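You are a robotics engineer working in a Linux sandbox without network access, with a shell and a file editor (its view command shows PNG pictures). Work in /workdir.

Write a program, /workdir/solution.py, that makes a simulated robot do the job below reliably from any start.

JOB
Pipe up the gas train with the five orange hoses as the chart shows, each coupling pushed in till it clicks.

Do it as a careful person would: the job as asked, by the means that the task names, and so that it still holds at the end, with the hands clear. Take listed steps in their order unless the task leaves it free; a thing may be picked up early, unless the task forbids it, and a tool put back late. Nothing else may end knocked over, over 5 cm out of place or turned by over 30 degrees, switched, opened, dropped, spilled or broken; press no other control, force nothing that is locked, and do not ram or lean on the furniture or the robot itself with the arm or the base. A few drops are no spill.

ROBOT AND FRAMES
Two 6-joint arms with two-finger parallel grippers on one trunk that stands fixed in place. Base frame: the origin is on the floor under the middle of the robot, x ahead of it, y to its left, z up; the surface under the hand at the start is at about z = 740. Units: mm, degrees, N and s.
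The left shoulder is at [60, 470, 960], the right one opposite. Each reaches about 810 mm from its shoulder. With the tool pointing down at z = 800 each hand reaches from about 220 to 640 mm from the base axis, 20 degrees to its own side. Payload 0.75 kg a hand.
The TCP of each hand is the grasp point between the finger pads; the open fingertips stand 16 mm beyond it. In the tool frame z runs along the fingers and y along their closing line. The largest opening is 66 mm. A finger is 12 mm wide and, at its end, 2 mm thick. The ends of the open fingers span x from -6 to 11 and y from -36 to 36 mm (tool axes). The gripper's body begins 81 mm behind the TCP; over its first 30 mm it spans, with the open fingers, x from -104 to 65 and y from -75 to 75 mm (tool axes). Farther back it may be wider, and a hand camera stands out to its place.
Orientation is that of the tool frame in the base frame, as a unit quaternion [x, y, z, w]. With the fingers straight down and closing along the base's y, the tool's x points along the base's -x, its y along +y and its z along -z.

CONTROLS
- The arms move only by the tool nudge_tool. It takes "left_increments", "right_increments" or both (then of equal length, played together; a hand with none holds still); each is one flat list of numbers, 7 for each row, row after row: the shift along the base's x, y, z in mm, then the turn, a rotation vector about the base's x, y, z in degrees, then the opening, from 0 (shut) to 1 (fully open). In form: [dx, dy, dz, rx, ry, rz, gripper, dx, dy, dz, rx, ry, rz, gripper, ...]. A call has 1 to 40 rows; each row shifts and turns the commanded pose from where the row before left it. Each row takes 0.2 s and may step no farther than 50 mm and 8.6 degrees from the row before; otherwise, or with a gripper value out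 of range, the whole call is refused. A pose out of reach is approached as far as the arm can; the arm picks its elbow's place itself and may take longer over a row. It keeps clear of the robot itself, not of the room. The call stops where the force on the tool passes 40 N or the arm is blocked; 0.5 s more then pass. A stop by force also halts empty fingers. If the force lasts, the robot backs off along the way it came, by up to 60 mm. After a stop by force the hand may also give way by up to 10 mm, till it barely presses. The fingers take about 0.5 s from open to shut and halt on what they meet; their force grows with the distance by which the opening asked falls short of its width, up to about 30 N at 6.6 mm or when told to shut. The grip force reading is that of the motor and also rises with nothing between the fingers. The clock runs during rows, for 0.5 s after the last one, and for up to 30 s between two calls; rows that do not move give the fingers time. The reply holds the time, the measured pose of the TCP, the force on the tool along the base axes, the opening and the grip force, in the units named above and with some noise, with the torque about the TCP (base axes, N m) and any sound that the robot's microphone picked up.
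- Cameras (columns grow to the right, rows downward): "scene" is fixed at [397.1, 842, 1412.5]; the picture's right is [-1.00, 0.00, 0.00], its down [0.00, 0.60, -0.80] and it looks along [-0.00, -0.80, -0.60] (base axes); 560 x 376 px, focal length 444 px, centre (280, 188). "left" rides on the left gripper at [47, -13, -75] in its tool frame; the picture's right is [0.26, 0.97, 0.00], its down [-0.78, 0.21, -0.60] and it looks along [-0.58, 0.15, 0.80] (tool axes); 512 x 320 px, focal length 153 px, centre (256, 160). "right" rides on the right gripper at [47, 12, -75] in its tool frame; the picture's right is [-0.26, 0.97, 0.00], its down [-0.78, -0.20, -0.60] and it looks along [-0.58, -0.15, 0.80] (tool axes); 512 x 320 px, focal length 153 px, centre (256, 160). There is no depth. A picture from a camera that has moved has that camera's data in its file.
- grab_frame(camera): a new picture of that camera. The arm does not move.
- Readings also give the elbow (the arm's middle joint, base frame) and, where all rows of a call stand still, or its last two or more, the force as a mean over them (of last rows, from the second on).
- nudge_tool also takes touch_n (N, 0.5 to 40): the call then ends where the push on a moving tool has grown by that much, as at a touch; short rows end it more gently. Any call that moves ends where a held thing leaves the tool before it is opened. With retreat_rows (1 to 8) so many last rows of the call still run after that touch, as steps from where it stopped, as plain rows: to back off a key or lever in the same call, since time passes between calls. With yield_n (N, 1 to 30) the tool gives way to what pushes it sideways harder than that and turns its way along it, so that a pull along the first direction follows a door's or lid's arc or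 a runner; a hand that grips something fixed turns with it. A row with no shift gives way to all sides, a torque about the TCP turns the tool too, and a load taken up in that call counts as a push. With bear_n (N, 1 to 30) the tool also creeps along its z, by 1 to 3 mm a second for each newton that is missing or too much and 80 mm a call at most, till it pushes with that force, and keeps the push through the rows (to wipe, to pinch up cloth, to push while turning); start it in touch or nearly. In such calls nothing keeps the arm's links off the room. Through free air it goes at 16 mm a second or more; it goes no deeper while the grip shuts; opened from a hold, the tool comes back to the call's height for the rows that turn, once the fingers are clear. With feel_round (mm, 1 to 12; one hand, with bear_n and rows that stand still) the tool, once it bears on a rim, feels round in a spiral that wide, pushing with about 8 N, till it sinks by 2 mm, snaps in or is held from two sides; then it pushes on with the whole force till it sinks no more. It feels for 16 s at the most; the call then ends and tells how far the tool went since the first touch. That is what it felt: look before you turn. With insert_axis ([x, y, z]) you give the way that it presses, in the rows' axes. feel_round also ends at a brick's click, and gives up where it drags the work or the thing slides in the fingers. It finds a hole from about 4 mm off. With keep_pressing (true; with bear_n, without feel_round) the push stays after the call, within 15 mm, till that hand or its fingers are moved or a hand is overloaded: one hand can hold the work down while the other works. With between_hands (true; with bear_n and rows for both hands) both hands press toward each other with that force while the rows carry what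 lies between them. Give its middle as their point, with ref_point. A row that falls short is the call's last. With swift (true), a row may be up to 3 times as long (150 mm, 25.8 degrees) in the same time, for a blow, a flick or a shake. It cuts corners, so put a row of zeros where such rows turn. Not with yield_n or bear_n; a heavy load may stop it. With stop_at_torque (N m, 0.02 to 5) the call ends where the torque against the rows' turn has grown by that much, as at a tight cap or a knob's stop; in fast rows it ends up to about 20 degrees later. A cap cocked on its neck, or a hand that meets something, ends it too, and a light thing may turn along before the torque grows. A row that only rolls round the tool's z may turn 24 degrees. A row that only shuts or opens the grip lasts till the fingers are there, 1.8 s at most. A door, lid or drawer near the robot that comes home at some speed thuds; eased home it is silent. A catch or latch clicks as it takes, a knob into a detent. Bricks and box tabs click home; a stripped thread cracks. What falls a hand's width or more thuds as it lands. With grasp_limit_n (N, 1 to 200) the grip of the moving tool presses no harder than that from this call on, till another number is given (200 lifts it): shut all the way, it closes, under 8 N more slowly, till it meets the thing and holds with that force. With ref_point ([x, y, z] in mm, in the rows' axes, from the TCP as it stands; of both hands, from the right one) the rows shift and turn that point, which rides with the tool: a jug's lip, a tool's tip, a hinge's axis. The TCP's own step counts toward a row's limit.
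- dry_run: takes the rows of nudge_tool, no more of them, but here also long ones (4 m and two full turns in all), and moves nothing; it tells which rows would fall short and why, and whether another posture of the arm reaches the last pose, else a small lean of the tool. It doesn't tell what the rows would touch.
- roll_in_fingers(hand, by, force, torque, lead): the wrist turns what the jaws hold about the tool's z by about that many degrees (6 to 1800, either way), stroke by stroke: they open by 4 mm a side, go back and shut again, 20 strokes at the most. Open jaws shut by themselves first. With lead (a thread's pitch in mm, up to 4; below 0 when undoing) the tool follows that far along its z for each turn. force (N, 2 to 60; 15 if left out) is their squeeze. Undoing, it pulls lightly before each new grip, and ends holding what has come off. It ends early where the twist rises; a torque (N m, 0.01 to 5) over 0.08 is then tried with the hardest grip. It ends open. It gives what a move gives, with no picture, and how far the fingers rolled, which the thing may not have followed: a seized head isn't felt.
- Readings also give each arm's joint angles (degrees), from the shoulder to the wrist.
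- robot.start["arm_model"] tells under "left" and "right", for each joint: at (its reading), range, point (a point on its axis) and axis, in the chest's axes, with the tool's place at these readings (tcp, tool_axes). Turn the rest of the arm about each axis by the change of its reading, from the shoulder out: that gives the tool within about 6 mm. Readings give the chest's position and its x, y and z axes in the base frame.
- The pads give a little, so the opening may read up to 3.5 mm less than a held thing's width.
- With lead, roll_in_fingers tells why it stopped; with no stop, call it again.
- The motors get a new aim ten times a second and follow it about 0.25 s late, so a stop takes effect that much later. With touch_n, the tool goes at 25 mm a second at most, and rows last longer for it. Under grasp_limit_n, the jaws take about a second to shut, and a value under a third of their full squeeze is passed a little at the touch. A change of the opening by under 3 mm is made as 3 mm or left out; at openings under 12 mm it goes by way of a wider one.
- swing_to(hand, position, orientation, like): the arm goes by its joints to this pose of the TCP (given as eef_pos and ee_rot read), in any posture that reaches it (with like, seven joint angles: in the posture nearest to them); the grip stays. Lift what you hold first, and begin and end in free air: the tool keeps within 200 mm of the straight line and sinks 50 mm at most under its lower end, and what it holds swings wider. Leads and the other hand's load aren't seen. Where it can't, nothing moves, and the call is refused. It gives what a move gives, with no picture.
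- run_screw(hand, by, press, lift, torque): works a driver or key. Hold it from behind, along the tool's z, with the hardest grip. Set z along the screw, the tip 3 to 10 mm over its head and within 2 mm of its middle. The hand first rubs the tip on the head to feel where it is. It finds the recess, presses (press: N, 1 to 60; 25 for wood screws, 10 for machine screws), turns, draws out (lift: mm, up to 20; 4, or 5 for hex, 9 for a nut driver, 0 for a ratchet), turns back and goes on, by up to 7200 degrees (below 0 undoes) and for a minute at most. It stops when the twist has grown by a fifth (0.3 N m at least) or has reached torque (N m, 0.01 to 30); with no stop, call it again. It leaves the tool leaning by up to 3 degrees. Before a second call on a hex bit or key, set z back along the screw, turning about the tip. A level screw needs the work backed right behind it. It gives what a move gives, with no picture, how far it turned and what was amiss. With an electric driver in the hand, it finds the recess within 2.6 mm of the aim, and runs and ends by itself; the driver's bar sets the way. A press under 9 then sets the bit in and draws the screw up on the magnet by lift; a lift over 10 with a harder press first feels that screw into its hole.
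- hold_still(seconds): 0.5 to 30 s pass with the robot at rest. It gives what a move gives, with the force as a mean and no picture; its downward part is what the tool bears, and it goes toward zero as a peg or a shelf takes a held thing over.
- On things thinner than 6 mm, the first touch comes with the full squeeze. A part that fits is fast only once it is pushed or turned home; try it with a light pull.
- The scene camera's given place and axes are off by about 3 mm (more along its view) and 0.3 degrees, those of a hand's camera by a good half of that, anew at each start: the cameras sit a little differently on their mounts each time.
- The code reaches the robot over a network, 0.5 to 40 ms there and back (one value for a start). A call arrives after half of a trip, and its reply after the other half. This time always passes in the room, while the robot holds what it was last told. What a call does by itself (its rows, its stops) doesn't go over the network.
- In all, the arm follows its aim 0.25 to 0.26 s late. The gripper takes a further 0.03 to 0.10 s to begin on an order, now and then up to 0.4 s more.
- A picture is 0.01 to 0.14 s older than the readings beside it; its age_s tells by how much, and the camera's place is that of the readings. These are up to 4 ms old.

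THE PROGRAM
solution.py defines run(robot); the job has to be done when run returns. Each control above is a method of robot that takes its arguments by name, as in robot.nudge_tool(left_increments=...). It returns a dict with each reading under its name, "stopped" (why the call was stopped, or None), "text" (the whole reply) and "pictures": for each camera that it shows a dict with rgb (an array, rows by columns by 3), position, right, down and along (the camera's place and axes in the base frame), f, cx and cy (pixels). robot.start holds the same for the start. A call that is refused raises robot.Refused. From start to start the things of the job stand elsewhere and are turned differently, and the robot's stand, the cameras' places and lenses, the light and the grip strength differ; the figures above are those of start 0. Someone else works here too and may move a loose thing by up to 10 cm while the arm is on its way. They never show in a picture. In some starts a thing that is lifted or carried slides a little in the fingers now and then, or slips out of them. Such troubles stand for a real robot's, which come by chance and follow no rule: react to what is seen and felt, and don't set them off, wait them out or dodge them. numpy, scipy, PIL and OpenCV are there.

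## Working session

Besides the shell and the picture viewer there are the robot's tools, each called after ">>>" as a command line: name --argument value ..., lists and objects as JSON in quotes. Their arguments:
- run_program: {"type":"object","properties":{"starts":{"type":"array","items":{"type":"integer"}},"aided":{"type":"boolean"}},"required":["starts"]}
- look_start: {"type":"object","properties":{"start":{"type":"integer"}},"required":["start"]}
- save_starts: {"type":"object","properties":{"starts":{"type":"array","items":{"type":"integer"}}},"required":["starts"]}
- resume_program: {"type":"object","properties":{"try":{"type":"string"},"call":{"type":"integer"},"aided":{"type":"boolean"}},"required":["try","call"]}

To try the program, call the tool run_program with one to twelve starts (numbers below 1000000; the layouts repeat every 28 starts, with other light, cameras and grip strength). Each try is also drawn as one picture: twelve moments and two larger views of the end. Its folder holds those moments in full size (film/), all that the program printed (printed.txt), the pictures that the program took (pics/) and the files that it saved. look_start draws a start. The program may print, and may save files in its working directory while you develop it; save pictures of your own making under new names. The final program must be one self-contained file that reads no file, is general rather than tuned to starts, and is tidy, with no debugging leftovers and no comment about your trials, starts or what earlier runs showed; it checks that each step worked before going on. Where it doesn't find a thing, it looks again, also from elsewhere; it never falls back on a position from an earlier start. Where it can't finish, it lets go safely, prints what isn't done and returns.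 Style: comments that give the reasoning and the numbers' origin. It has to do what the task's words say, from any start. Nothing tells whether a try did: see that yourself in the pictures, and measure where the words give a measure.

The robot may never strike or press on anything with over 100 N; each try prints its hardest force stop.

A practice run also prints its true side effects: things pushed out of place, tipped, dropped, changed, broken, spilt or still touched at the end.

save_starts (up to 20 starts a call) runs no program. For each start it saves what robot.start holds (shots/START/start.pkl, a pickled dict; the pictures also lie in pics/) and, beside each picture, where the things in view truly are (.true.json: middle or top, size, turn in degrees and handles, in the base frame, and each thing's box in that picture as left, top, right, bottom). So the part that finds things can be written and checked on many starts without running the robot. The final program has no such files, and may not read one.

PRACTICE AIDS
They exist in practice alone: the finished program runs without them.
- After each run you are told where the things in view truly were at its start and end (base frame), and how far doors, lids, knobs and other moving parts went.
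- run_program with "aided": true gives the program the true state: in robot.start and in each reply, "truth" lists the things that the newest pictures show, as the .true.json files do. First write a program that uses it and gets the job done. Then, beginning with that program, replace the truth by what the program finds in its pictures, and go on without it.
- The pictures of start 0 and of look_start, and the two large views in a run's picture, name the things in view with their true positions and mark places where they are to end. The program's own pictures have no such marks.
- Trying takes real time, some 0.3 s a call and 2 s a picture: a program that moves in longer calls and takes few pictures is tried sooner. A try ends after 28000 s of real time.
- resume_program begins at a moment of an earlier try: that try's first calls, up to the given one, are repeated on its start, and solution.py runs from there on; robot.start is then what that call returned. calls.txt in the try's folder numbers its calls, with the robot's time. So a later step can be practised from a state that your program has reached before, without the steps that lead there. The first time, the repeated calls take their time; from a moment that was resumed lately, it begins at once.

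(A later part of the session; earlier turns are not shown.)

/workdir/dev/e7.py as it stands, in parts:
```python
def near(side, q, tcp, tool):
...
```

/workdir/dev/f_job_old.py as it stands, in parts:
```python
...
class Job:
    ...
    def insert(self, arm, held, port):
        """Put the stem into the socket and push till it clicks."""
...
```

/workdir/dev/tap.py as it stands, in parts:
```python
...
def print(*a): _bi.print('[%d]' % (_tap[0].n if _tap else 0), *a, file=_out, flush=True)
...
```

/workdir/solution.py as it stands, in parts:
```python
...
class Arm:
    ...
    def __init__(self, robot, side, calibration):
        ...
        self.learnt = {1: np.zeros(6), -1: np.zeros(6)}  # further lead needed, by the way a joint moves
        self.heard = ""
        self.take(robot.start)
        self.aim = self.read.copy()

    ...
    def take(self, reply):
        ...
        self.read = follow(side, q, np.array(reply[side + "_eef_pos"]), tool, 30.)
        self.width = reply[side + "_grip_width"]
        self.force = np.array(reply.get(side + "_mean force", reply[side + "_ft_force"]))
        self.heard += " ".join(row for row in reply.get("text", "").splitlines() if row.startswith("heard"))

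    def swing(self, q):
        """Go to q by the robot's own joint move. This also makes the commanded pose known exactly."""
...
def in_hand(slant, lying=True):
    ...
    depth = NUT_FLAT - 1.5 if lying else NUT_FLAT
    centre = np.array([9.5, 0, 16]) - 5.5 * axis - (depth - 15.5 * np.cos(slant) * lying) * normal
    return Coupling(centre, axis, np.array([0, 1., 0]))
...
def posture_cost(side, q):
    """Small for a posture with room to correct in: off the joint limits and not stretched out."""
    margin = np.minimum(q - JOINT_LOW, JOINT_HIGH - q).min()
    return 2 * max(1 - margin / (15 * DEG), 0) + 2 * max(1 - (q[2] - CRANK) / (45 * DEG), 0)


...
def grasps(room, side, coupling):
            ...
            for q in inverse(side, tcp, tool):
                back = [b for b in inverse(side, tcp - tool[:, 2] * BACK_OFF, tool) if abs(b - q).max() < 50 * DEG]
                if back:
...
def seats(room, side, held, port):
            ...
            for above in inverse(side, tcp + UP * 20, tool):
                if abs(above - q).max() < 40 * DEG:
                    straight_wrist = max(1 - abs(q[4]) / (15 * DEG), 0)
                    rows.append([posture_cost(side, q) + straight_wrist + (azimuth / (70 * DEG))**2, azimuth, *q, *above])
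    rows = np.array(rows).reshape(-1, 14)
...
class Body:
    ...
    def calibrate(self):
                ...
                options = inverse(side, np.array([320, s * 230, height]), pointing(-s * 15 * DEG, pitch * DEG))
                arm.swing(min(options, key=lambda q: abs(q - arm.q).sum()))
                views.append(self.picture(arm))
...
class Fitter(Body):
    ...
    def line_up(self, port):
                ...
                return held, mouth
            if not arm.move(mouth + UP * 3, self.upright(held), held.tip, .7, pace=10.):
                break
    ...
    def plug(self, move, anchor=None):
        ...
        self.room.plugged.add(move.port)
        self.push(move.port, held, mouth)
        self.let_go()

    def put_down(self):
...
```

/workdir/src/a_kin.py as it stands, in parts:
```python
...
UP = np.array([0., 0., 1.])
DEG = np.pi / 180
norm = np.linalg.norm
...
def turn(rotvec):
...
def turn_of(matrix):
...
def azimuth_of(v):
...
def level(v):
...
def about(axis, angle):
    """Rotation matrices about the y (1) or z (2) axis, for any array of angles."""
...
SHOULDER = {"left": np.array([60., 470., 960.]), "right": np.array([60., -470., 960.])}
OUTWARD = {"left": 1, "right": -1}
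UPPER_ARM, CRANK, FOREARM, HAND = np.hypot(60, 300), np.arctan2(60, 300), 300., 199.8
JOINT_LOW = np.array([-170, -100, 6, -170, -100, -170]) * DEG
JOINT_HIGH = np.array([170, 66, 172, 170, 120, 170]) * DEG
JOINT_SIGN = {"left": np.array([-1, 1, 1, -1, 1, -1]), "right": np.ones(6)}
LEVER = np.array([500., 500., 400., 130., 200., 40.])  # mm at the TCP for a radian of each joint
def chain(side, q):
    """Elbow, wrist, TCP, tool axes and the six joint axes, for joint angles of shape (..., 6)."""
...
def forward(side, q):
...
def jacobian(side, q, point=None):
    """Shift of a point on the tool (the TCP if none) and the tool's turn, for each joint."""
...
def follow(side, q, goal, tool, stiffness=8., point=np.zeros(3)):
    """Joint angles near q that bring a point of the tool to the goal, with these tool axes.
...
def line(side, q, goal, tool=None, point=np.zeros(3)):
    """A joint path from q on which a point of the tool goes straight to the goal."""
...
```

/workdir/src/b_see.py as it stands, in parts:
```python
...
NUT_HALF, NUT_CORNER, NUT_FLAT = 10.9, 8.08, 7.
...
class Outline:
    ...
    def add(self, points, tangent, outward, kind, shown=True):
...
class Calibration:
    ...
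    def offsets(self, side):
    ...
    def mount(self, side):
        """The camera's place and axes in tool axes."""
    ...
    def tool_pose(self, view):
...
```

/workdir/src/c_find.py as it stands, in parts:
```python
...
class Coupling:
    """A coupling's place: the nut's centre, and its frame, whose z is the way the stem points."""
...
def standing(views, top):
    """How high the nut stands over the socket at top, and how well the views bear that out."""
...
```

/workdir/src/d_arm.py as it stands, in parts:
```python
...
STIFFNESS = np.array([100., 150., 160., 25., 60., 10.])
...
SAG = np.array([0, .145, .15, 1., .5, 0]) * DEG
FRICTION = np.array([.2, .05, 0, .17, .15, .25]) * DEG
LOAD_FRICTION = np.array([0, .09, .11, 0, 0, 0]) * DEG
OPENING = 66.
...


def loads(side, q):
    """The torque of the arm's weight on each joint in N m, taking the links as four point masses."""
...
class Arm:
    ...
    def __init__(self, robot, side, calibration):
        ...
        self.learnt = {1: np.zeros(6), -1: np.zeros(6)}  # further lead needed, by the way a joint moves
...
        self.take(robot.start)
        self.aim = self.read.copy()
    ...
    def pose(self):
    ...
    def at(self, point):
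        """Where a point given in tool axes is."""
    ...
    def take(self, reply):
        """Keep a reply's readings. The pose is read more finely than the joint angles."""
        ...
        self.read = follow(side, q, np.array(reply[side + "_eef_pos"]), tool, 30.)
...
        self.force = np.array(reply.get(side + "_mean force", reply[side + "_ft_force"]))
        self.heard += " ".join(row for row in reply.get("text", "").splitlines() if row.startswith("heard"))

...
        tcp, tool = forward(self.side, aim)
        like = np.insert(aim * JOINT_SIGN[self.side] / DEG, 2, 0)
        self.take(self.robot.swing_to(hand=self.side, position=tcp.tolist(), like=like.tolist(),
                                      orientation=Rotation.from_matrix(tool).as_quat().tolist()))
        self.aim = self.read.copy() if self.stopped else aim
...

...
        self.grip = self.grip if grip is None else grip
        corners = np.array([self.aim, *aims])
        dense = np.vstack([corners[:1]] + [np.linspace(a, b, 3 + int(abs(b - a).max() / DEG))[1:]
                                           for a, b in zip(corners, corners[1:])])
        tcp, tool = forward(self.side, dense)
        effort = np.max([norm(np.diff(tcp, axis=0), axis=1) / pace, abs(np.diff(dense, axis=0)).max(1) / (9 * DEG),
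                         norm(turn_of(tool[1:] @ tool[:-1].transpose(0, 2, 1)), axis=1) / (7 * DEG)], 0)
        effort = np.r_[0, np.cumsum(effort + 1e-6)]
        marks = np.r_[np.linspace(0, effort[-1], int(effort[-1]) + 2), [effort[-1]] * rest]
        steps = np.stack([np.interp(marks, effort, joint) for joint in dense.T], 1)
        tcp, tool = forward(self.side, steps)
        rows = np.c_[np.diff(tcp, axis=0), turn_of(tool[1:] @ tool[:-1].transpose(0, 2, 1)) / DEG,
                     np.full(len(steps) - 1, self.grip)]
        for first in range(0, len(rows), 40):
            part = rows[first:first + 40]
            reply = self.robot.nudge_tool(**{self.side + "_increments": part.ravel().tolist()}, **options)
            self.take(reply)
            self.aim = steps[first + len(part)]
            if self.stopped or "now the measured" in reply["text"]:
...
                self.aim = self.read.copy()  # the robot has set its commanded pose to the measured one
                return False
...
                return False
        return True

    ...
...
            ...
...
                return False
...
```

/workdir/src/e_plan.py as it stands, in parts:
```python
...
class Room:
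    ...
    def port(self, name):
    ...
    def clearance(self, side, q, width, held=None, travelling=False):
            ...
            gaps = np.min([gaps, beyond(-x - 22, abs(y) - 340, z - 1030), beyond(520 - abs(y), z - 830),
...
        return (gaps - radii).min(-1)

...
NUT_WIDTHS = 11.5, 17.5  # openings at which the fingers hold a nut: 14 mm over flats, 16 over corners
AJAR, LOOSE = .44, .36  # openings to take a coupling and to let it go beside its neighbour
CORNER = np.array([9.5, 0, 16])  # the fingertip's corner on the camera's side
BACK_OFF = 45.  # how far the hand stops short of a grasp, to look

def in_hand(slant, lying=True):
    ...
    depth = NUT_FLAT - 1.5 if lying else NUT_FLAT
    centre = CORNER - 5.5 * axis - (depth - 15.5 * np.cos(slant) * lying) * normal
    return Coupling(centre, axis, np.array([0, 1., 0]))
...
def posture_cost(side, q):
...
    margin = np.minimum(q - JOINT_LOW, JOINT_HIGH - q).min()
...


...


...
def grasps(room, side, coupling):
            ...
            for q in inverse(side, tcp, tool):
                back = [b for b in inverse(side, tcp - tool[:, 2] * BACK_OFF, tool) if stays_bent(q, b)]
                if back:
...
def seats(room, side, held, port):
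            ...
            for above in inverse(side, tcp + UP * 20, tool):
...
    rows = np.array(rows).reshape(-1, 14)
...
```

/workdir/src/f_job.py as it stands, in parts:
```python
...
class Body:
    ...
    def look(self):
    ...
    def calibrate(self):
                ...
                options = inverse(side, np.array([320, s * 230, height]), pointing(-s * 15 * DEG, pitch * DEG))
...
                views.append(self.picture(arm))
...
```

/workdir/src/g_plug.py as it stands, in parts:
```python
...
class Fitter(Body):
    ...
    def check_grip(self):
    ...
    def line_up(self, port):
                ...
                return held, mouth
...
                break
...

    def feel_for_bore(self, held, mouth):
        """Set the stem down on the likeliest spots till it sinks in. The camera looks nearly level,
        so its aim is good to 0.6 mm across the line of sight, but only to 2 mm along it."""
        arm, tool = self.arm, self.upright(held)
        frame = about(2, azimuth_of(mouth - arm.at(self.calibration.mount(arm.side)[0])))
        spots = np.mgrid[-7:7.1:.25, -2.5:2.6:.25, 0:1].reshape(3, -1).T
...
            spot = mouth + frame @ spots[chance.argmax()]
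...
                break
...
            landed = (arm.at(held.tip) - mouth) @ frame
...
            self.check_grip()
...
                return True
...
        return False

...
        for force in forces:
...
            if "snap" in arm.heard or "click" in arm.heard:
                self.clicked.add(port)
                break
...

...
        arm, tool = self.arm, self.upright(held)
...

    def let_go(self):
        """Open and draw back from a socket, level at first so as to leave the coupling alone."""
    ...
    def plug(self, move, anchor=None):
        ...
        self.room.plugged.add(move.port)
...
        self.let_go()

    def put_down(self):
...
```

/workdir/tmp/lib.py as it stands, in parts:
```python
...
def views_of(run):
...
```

```bash
cd /workdir && cat > tmp/ed.py <<'EOF'
def sub(f,a,b):
    f='/workdir/src/'+f if '/' not in f else f
    s=open(f).read(); assert s.count(a)==1,(f,a,s.count(a)); open(f,'w').write(s.replace(a,b))
def between(f,a,b,new):
    """replace from the start of a up to (not including) b; b=None: to the end"""
    f='/workdir/src/'+f if '/' not in f else f
    s=open(f).read(); assert s.count(a)==1,(f,a,s.count(a)); i=s.index(a); j=len(s) if b is None else s.index(b,i+1)
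    open(f,'w').write(s[:i]+new+s[j:])
EOF
python - <<'EOF'
exec(open('/workdir/tmp/ed.py').read())
sub('d_arm.py','OPENING = 66.\n','OPENING = 66.\nSTRAIGHT = 8 * DEG  # with the wrist straighter than this, the robot may lose track of rows\n')
sub('d_arm.py','''        self.width = reply[side + "_grip_width"]
''','''        self.width, self.squeeze = reply[side + "_grip_width"], reply[side + "_finger_force"]
''')
between('d_arm.py','    def swing(self, q):',None,'''    def swing(self, aim):
        """Go to an aim by the robot's own joint move. This also makes the commanded pose known exactly."""
        tcp, tool = forward(self.side, aim)
        like = np.insert(aim * JOINT_SIGN[self.side] / DEG, 2, 0)
        self.take(self.robot.swing_to(hand=self.side, position=tcp.tolist(), like=like.tolist(),
                                      orientation=Rotation.from_matrix(tool).as_quat().tolist()))
        self.aim = self.read.copy() if self.stopped else aim
        return not self.stopped

    def send(self, aims, grip=None, rest=1, pace=35., lag=30., **options):
        """Play joint aims as rows of at most pace mm, then rest. False if the call was stopped, or
        if the hand ends more than lag mm off: rows that the arm cannot follow end a call silently."""
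        self.grip = self.grip if grip is None else grip
        corners = np.array([self.aim, *aims])
        dense = np.vstack([corners[:1]] + [np.linspace(a, b, 3 + int(abs(b - a).max() / DEG))[1:]
                                           for a, b in zip(corners, corners[1:])])
        tcp, tool = forward(self.side, dense)
        effort = np.max([norm(np.diff(tcp, axis=0), axis=1) / pace, abs(np.diff(dense, axis=0)).max(1) / (9 * DEG),
                         norm(turn_of(tool[1:] @ tool[:-1].transpose(0, 2, 1)), axis=1) / (7 * DEG)], 0)
        effort = np.r_[0, np.cumsum(effort + 1e-6)]
        marks = np.r_[np.linspace(0, effort[-1], int(effort[-1]) + 2), [effort[-1]] * rest]
        steps = np.stack([np.interp(marks, effort, joint) for joint in dense.T], 1)
        tcp, tool = forward(self.side, steps)
        rows = np.c_[np.diff(tcp, axis=0), turn_of(tool[1:] @ tool[:-1].transpose(0, 2, 1)) / DEG,
                     np.full(len(steps) - 1, self.grip)]
        for first in range(0, len(rows), 40):
            part = rows[first:first + 40]
            reply = self.robot.nudge_tool(**{self.side + "_increments": part.ravel().tolist()}, **options)
            self.take(reply)
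            self.aim = steps[first + len(part)]
            if self.stopped or "now the measured" in reply["text"]:
                print("STOP", self.side, self.stopped, [r for r in reply["text"].splitlines() if "stop" in r]) #D
                self.aim = self.read.copy()  # the robot has set its commanded pose to the measured one
                return False
            (due, due_tool), (at, at_tool) = forward(self.side, self.aim - self.lead(self.read, 0)), forward(self.side, self.read)
            if norm(due - at) + 100 * norm(turn_of(due_tool @ at_tool.T)) > lag:
                print("STOP lost", self.side, due - at, self.aim / DEG, self.read / DEG) #D
                self.swing(self.read + self.lead(self.read, 0))
                return False
        return True

    def fingers(self, grip):
        """Open or shut, and give the fingers time."""
        return self.send([self.aim], grip, rest=3)

    def lead(self, read, way):
        """How far the aims must be ahead for joints that move in these ways (1, -1, or 0 at rest)."""
        torque = loads(self.side, read)
        return (-SAG * torque + way * (FRICTION + LOAD_FRICTION * abs(torque))
                + (1 + way) / 2 * self.learnt[1] + (1 - way) / 2 * self.learnt[-1])

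    def go(self, path, learn=.6, **options):
        """Follow a joint path, leading each joint by its lag, and learn the lags from the result."""
        kept, way, last, turned = self.aim - self.read, np.zeros(6), self.read, self.read
        aims = []
        for q in path - self.calibration.offsets(self.side):
            now = np.where(abs(q - last) * LEVER > .15, np.sign(q - last), 0)
            turned = np.where((now != 0) & (now != way), last, turned)
            way, last = np.where(now != 0, now, way), np.where(now != 0, q, last)
            aims.append(last + np.where(way != 0, self.lead(last, way), kept))
        while aims:
            bend = np.array([self.aim, *aims])[:, 4]
            straight = (np.minimum(bend[1:], bend[:-1]) < STRAIGHT) & (np.maximum(bend[1:], bend[:-1]) > -STRAIGHT)
            count = np.argmax(np.r_[straight != straight[0], True][:7 if straight[0] else None] | (np.arange(len(aims) + 1) == 6)[:7] if straight[0] else np.r_[straight, True])
            if not (self.swing(aims[count - 1]) if straight[0] else self.send(aims[:count], **options)):
                return False
            aims = aims[count:]
        if straight[0] and not self.send([self.aim], **options):
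            return False
        moved = (self.read - turned) * way * LEVER > .25
        for s, learnt in self.learnt.items():
            learnt += learn * (way == s) * np.where(moved, last - self.read, s * .15 * DEG)
            np.clip(learnt, -.8 * DEG, .8 * DEG, out=learnt)
        return True

    def move(self, goal, tool=None, point=np.zeros(3), within=None, **options):
        """Take a point of the tool straight to the goal; with within, correct till it is that near."""
        tool = self.pose()[1] if tool is None else tool
        for _ in range(4 if within else 1):
            if not self.go(line(self.side, self.q, goal, tool, point), **options):
                return False
            if within and norm(self.at(point) - goal) < within:
                break
        return True

    def poise(self, goal, tool, point):
        """Bring a point to the goal from above, each joint arriving the way it turns in a descent.
        Friction then holds them all back alike, so that this repeats well and lower() goes straight."""
        for _ in range(3):
            q, above = [follow(self.side, self.q, goal + UP * rise, tool, 3., point) for rise in (0, 4)]
            if not self.go(np.array([above + np.sign(above - q) * .25 * DEG, q]), learn=.9, pace=8.):
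                return False
            if norm((self.at(point) - goal)[:2]) < .5:
                break
        self.descending = self.aim - self.read
        return True

    def lower(self, goal, tool, point, push=0., **options):
        """After poise(): aim a point at the goal, and so far past it that the soft joints push down."""
        q = follow(self.side, self.q, goal, tool, 3., point)
        torque = jacobian(self.side, q, goal)[2] * -push / 1000
        aim = q - self.calibration.offsets(self.side) + self.descending + torque / STIFFNESS
        return self.send([aim], **{"pace": 4., "rest": 2, "lag": 90., **options})
''')
sub('d_arm.py','''            count = np.argmax(np.r_[straight != straight[0], True][:7 if straight[0] else None] | (np.arange(len(aims) + 1) == 6)[:7] if straight[0] else np.r_[straight, True])
''','''            count = min(np.argmax(np.r_[straight != straight[0], True]), 5 if straight[0] else len(aims))
''')
sub('d_arm.py','''        self.heard = ""
''','''        self.heard, self.descending = "", np.zeros(6)
''')
sub('f_job.py','arm.swing(min(options, key=lambda q: abs(q - arm.q).sum()))','arm.swing(min(options, key=lambda q: abs(q - arm.read).sum()))')
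# routes keep the arm bent and the wrist away from the shoulder's axis
sub('e_plan.py','''                           centres[..., 1] * OUTWARD[side] + 290], 0)
        return (gaps - radii).min(-1)''','''                           centres[..., 1] * OUTWARD[side] + 290], 0)
            # Stretched out, or with its wrist over the shoulder, the arm cannot follow rows.
            reach = norm((chain(side, q)[1] - SHOULDER[side])[..., :2], axis=-1)
            return np.min([(gaps - radii).min(-1), (q[..., 2] - 22 * DEG) * 60, reach - 90], 0)
        return (gaps - radii).min(-1)''')
sub('e_plan.py','''    """Small for a posture with room to correct in: off the joint limits and not stretched out."""
    margin = np.minimum(q - JOINT_LOW, JOINT_HIGH - q).min()
    return 2 * max(1 - margin / (15 * DEG), 0) + 2 * max(1 - (q[2] - CRANK) / (45 * DEG), 0)
''','''    """Small for a posture with room to correct in: off the joint limits, elbow and wrist bent."""
    margin = np.minimum(q - JOINT_LOW, JOINT_HIGH - q).min()
    return 2 * sum(max(1 - room / (enough * DEG), 0) for room, enough in ((margin, 15), (q[2] - CRANK, 45), (abs(q[4]), 30)))


def stays_bent(q, other):
    """Whether the wrist keeps well off straight between two near postures."""
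    return abs(other - q).max() < 45 * DEG and min(abs(q[4]), abs(other[4])) > STRAIGHT + 4 * DEG and q[4] * other[4] > 0
''')
sub('e_plan.py','if abs(b - q).max() < 50 * DEG]','if stays_bent(q, b)]')
sub('e_plan.py','''                if abs(above - q).max() < 40 * DEG:
                    straight_wrist = max(1 - abs(q[4]) / (15 * DEG), 0)
                    rows.append([posture_cost(side, q) + straight_wrist + (azimuth / (70 * DEG))**2, azimuth, *q, *above])''','''                if stays_bent(q, above):
                    rows.append([posture_cost(side, q) + (azimuth / (70 * DEG))**2, azimuth, *q, *above])''')
between('g_plug.py','    def feel_for_bore(self, held, mouth):','    def let_go(self):','''    def feel_for_bore(self, held, mouth):
        """Set the stem down on the likeliest spots till it sinks in. The camera looks nearly level,
        so its aim is good to 0.6 mm across the line of sight, but only to 2 mm along it."""
        arm, tool = self.arm, self.upright(held)
        frame = about(2, azimuth_of(mouth - arm.at(self.calibration.mount(arm.side)[0])))
        spots = np.mgrid[-7:7.1:.25, -2.5:2.6:.25, 0:1].reshape(3, -1).T
        chance = np.exp(-.5 * ((spots / [2.2, .6, 1] - [.4, 0, 0])**2).sum(1))
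        for _ in range(7):
            spot = mouth + frame @ spots[chance.argmax()]
            if not arm.poise(spot + UP * 2.5, tool, held.tip):
                break
            poised = (arm.at(held.tip) - mouth) @ frame #D
            arm.lower(spot - UP * 6, tool, held.tip)
            landed = (arm.at(held.tip) - mouth) @ frame
            print("   spot", spots[chance.argmax()][:2], "poised", poised, "landed", landed, arm.force @ frame) #D
            self.check_grip()
            if landed[2] < -3:
                return True
            chance *= 1 - .95 * np.exp(-(norm((spots - landed)[:, :2], axis=1) / 1.4)**4)
            arm.move(arm.at(held.tip) + UP * 3, tool, held.tip, pace=6., learn=0)
        return False

    def push(self, port, point, tool, forces):
        """Push a point of the tool down, harder step by step, till the latch clicks."""
        arm, arm.heard, start = self.arm, "", self.arm.at(point)
        for force in forces:
            arm.lower(np.r_[start[:2], arm.at(point)[2]], tool, point, force)
            frame = about(2, azimuth_of(tool[:, 2])); print("   push %.0f" % force, (arm.at(point) - start) @ frame, arm.force @ frame, arm.heard) #D
            if "snap" in arm.heard or "click" in arm.heard:
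                self.clicked.add(port)
                break
            if arm.stopped or norm(arm.force) > 34 or (start - arm.at(point))[2] > 8:
                break  # a call would be stopped at 40 N; past the latch's 4 mm, the fingers are sliding
        arm.lower(arm.at(point), arm.pose()[1], point, pace=15., rest=1)

    def sink(self, held, mouth):
        """Slide the stem down to the latch, 9 mm in. Tilted by 5 degrees it wedges sooner; the tilt
        toward the camera does not show, so the hand rocks that way to find upright."""
        arm, tool = self.arm, self.upright(held)
        for rock in (0, 4, -4, 8, -8):
            rocked = turn(level(tool[:, 1]) * rock * DEG) @ tool
            arm.lower(np.r_[arm.at(held.tip)[:2], mouth[2] - 12], rocked, held.tip)
            frame = about(2, azimuth_of(tool[:, 2])); print("   sink", rock, (arm.at(held.tip) - mouth) @ frame, arm.force @ frame) #D
            if (mouth - arm.at(held.tip))[2] > 8.2:
                return rocked
        return tool

    def push_from_behind(self, port):
        """Shut on the sleeve and push on the nut's rear face, which takes no friction."""
        arm, view, top = self.arm, self.look(), self.room.port(port)
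        gap = standing([view], top)[1]
        tcp, tool = self.calibration.tool_pose(view)
        ahead, offset, tool = level(tool[:, 2]), arm.pose()[0] - tcp, arm.pose()[1]
        arm.poise(top + offset + UP * (2 * NUT_HALF + gap + 2.5) + ahead * 3, tool, CORNER)
        arm.fingers(0.)
        print("   behind", gap, arm.width) #D
        if 4 < arm.width < NUT_WIDTHS[0]:
            self.push(port, CORNER - (ahead * 3 + UP * 28) @ tool, tool, np.arange(8, 31, 2.5))

''')
sub('g_plug.py','''        self.push(move.port, held, mouth)
        self.let_go()
''','''        self.arm.heard = ""
        tool = self.sink(held, mouth)
        self.truth("sunk", Coupling(self.room.port(move.port) + UP * 15, -UP)) if self.look() else 0 #D
        # The pads' friction carries about two thirds of their squeeze.
        self.push(move.port, held.tip, tool, np.linspace(.18, .54, 6) * self.arm.squeeze)
        if move.port not in self.clicked:
            self.arm.fingers(LOOSE)
            self.push_from_behind(move.port)
        self.let_go()
''')
sub('g_plug.py','''        arm, arm.heard, start = self.arm, "", self.arm.at(point)''','''        arm, start = self.arm, self.arm.at(point)''')
sub('g_plug.py','''if not arm.move(mouth + UP * 3, self.upright(held), held.tip, .7, pace=10.):''','''if not arm.poise(mouth + UP * 3, self.upright(held), held.tip):''')
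sub('e_plan.py','BACK_OFF = 45.','CORNER = np.array([9.5, 0, 16])  # the fingertip\'s corner on the camera\'s side\nBACK_OFF = 45.')
sub('e_plan.py','centre = np.array([9.5, 0, 16]) - 5.5','centre = CORNER - 5.5')
EOF
python - <<'EOF'
exec(open('/workdir/tmp/lib.py').read())
ims=[]
for run,ns in (('015_start2',(186,193)),('015_start3',(68,75)),('015_start1',(393,415))):
    V=[v for v in views_of(run) if ns[0]<=v.n<=ns[1]];print([v.n for v in V])
    for v in ([V[0],V[1],V[-1]] if run!='015_start1' else [V[1],V[2],V[4]]):
        ims.append(v.image.astype(np.uint8)[:320,:512]);
    for v in ([V[0],V[1],V[-1]] if run!='015_start1' else [V[1],V[2],V[4]]):
        ims.append(cv2.cvtColor((v.orange*255).astype(np.uint8),cv2.COLOR_GRAY2RGB)[:320,:512])
montage(ims,3,'tmp/a.png')
EOF
```

```text
[187, 190, 192, 193]
[69, 71, 74, 75]
[394, 396, 399, 401, 404, 408, 410, 413, 415]
```

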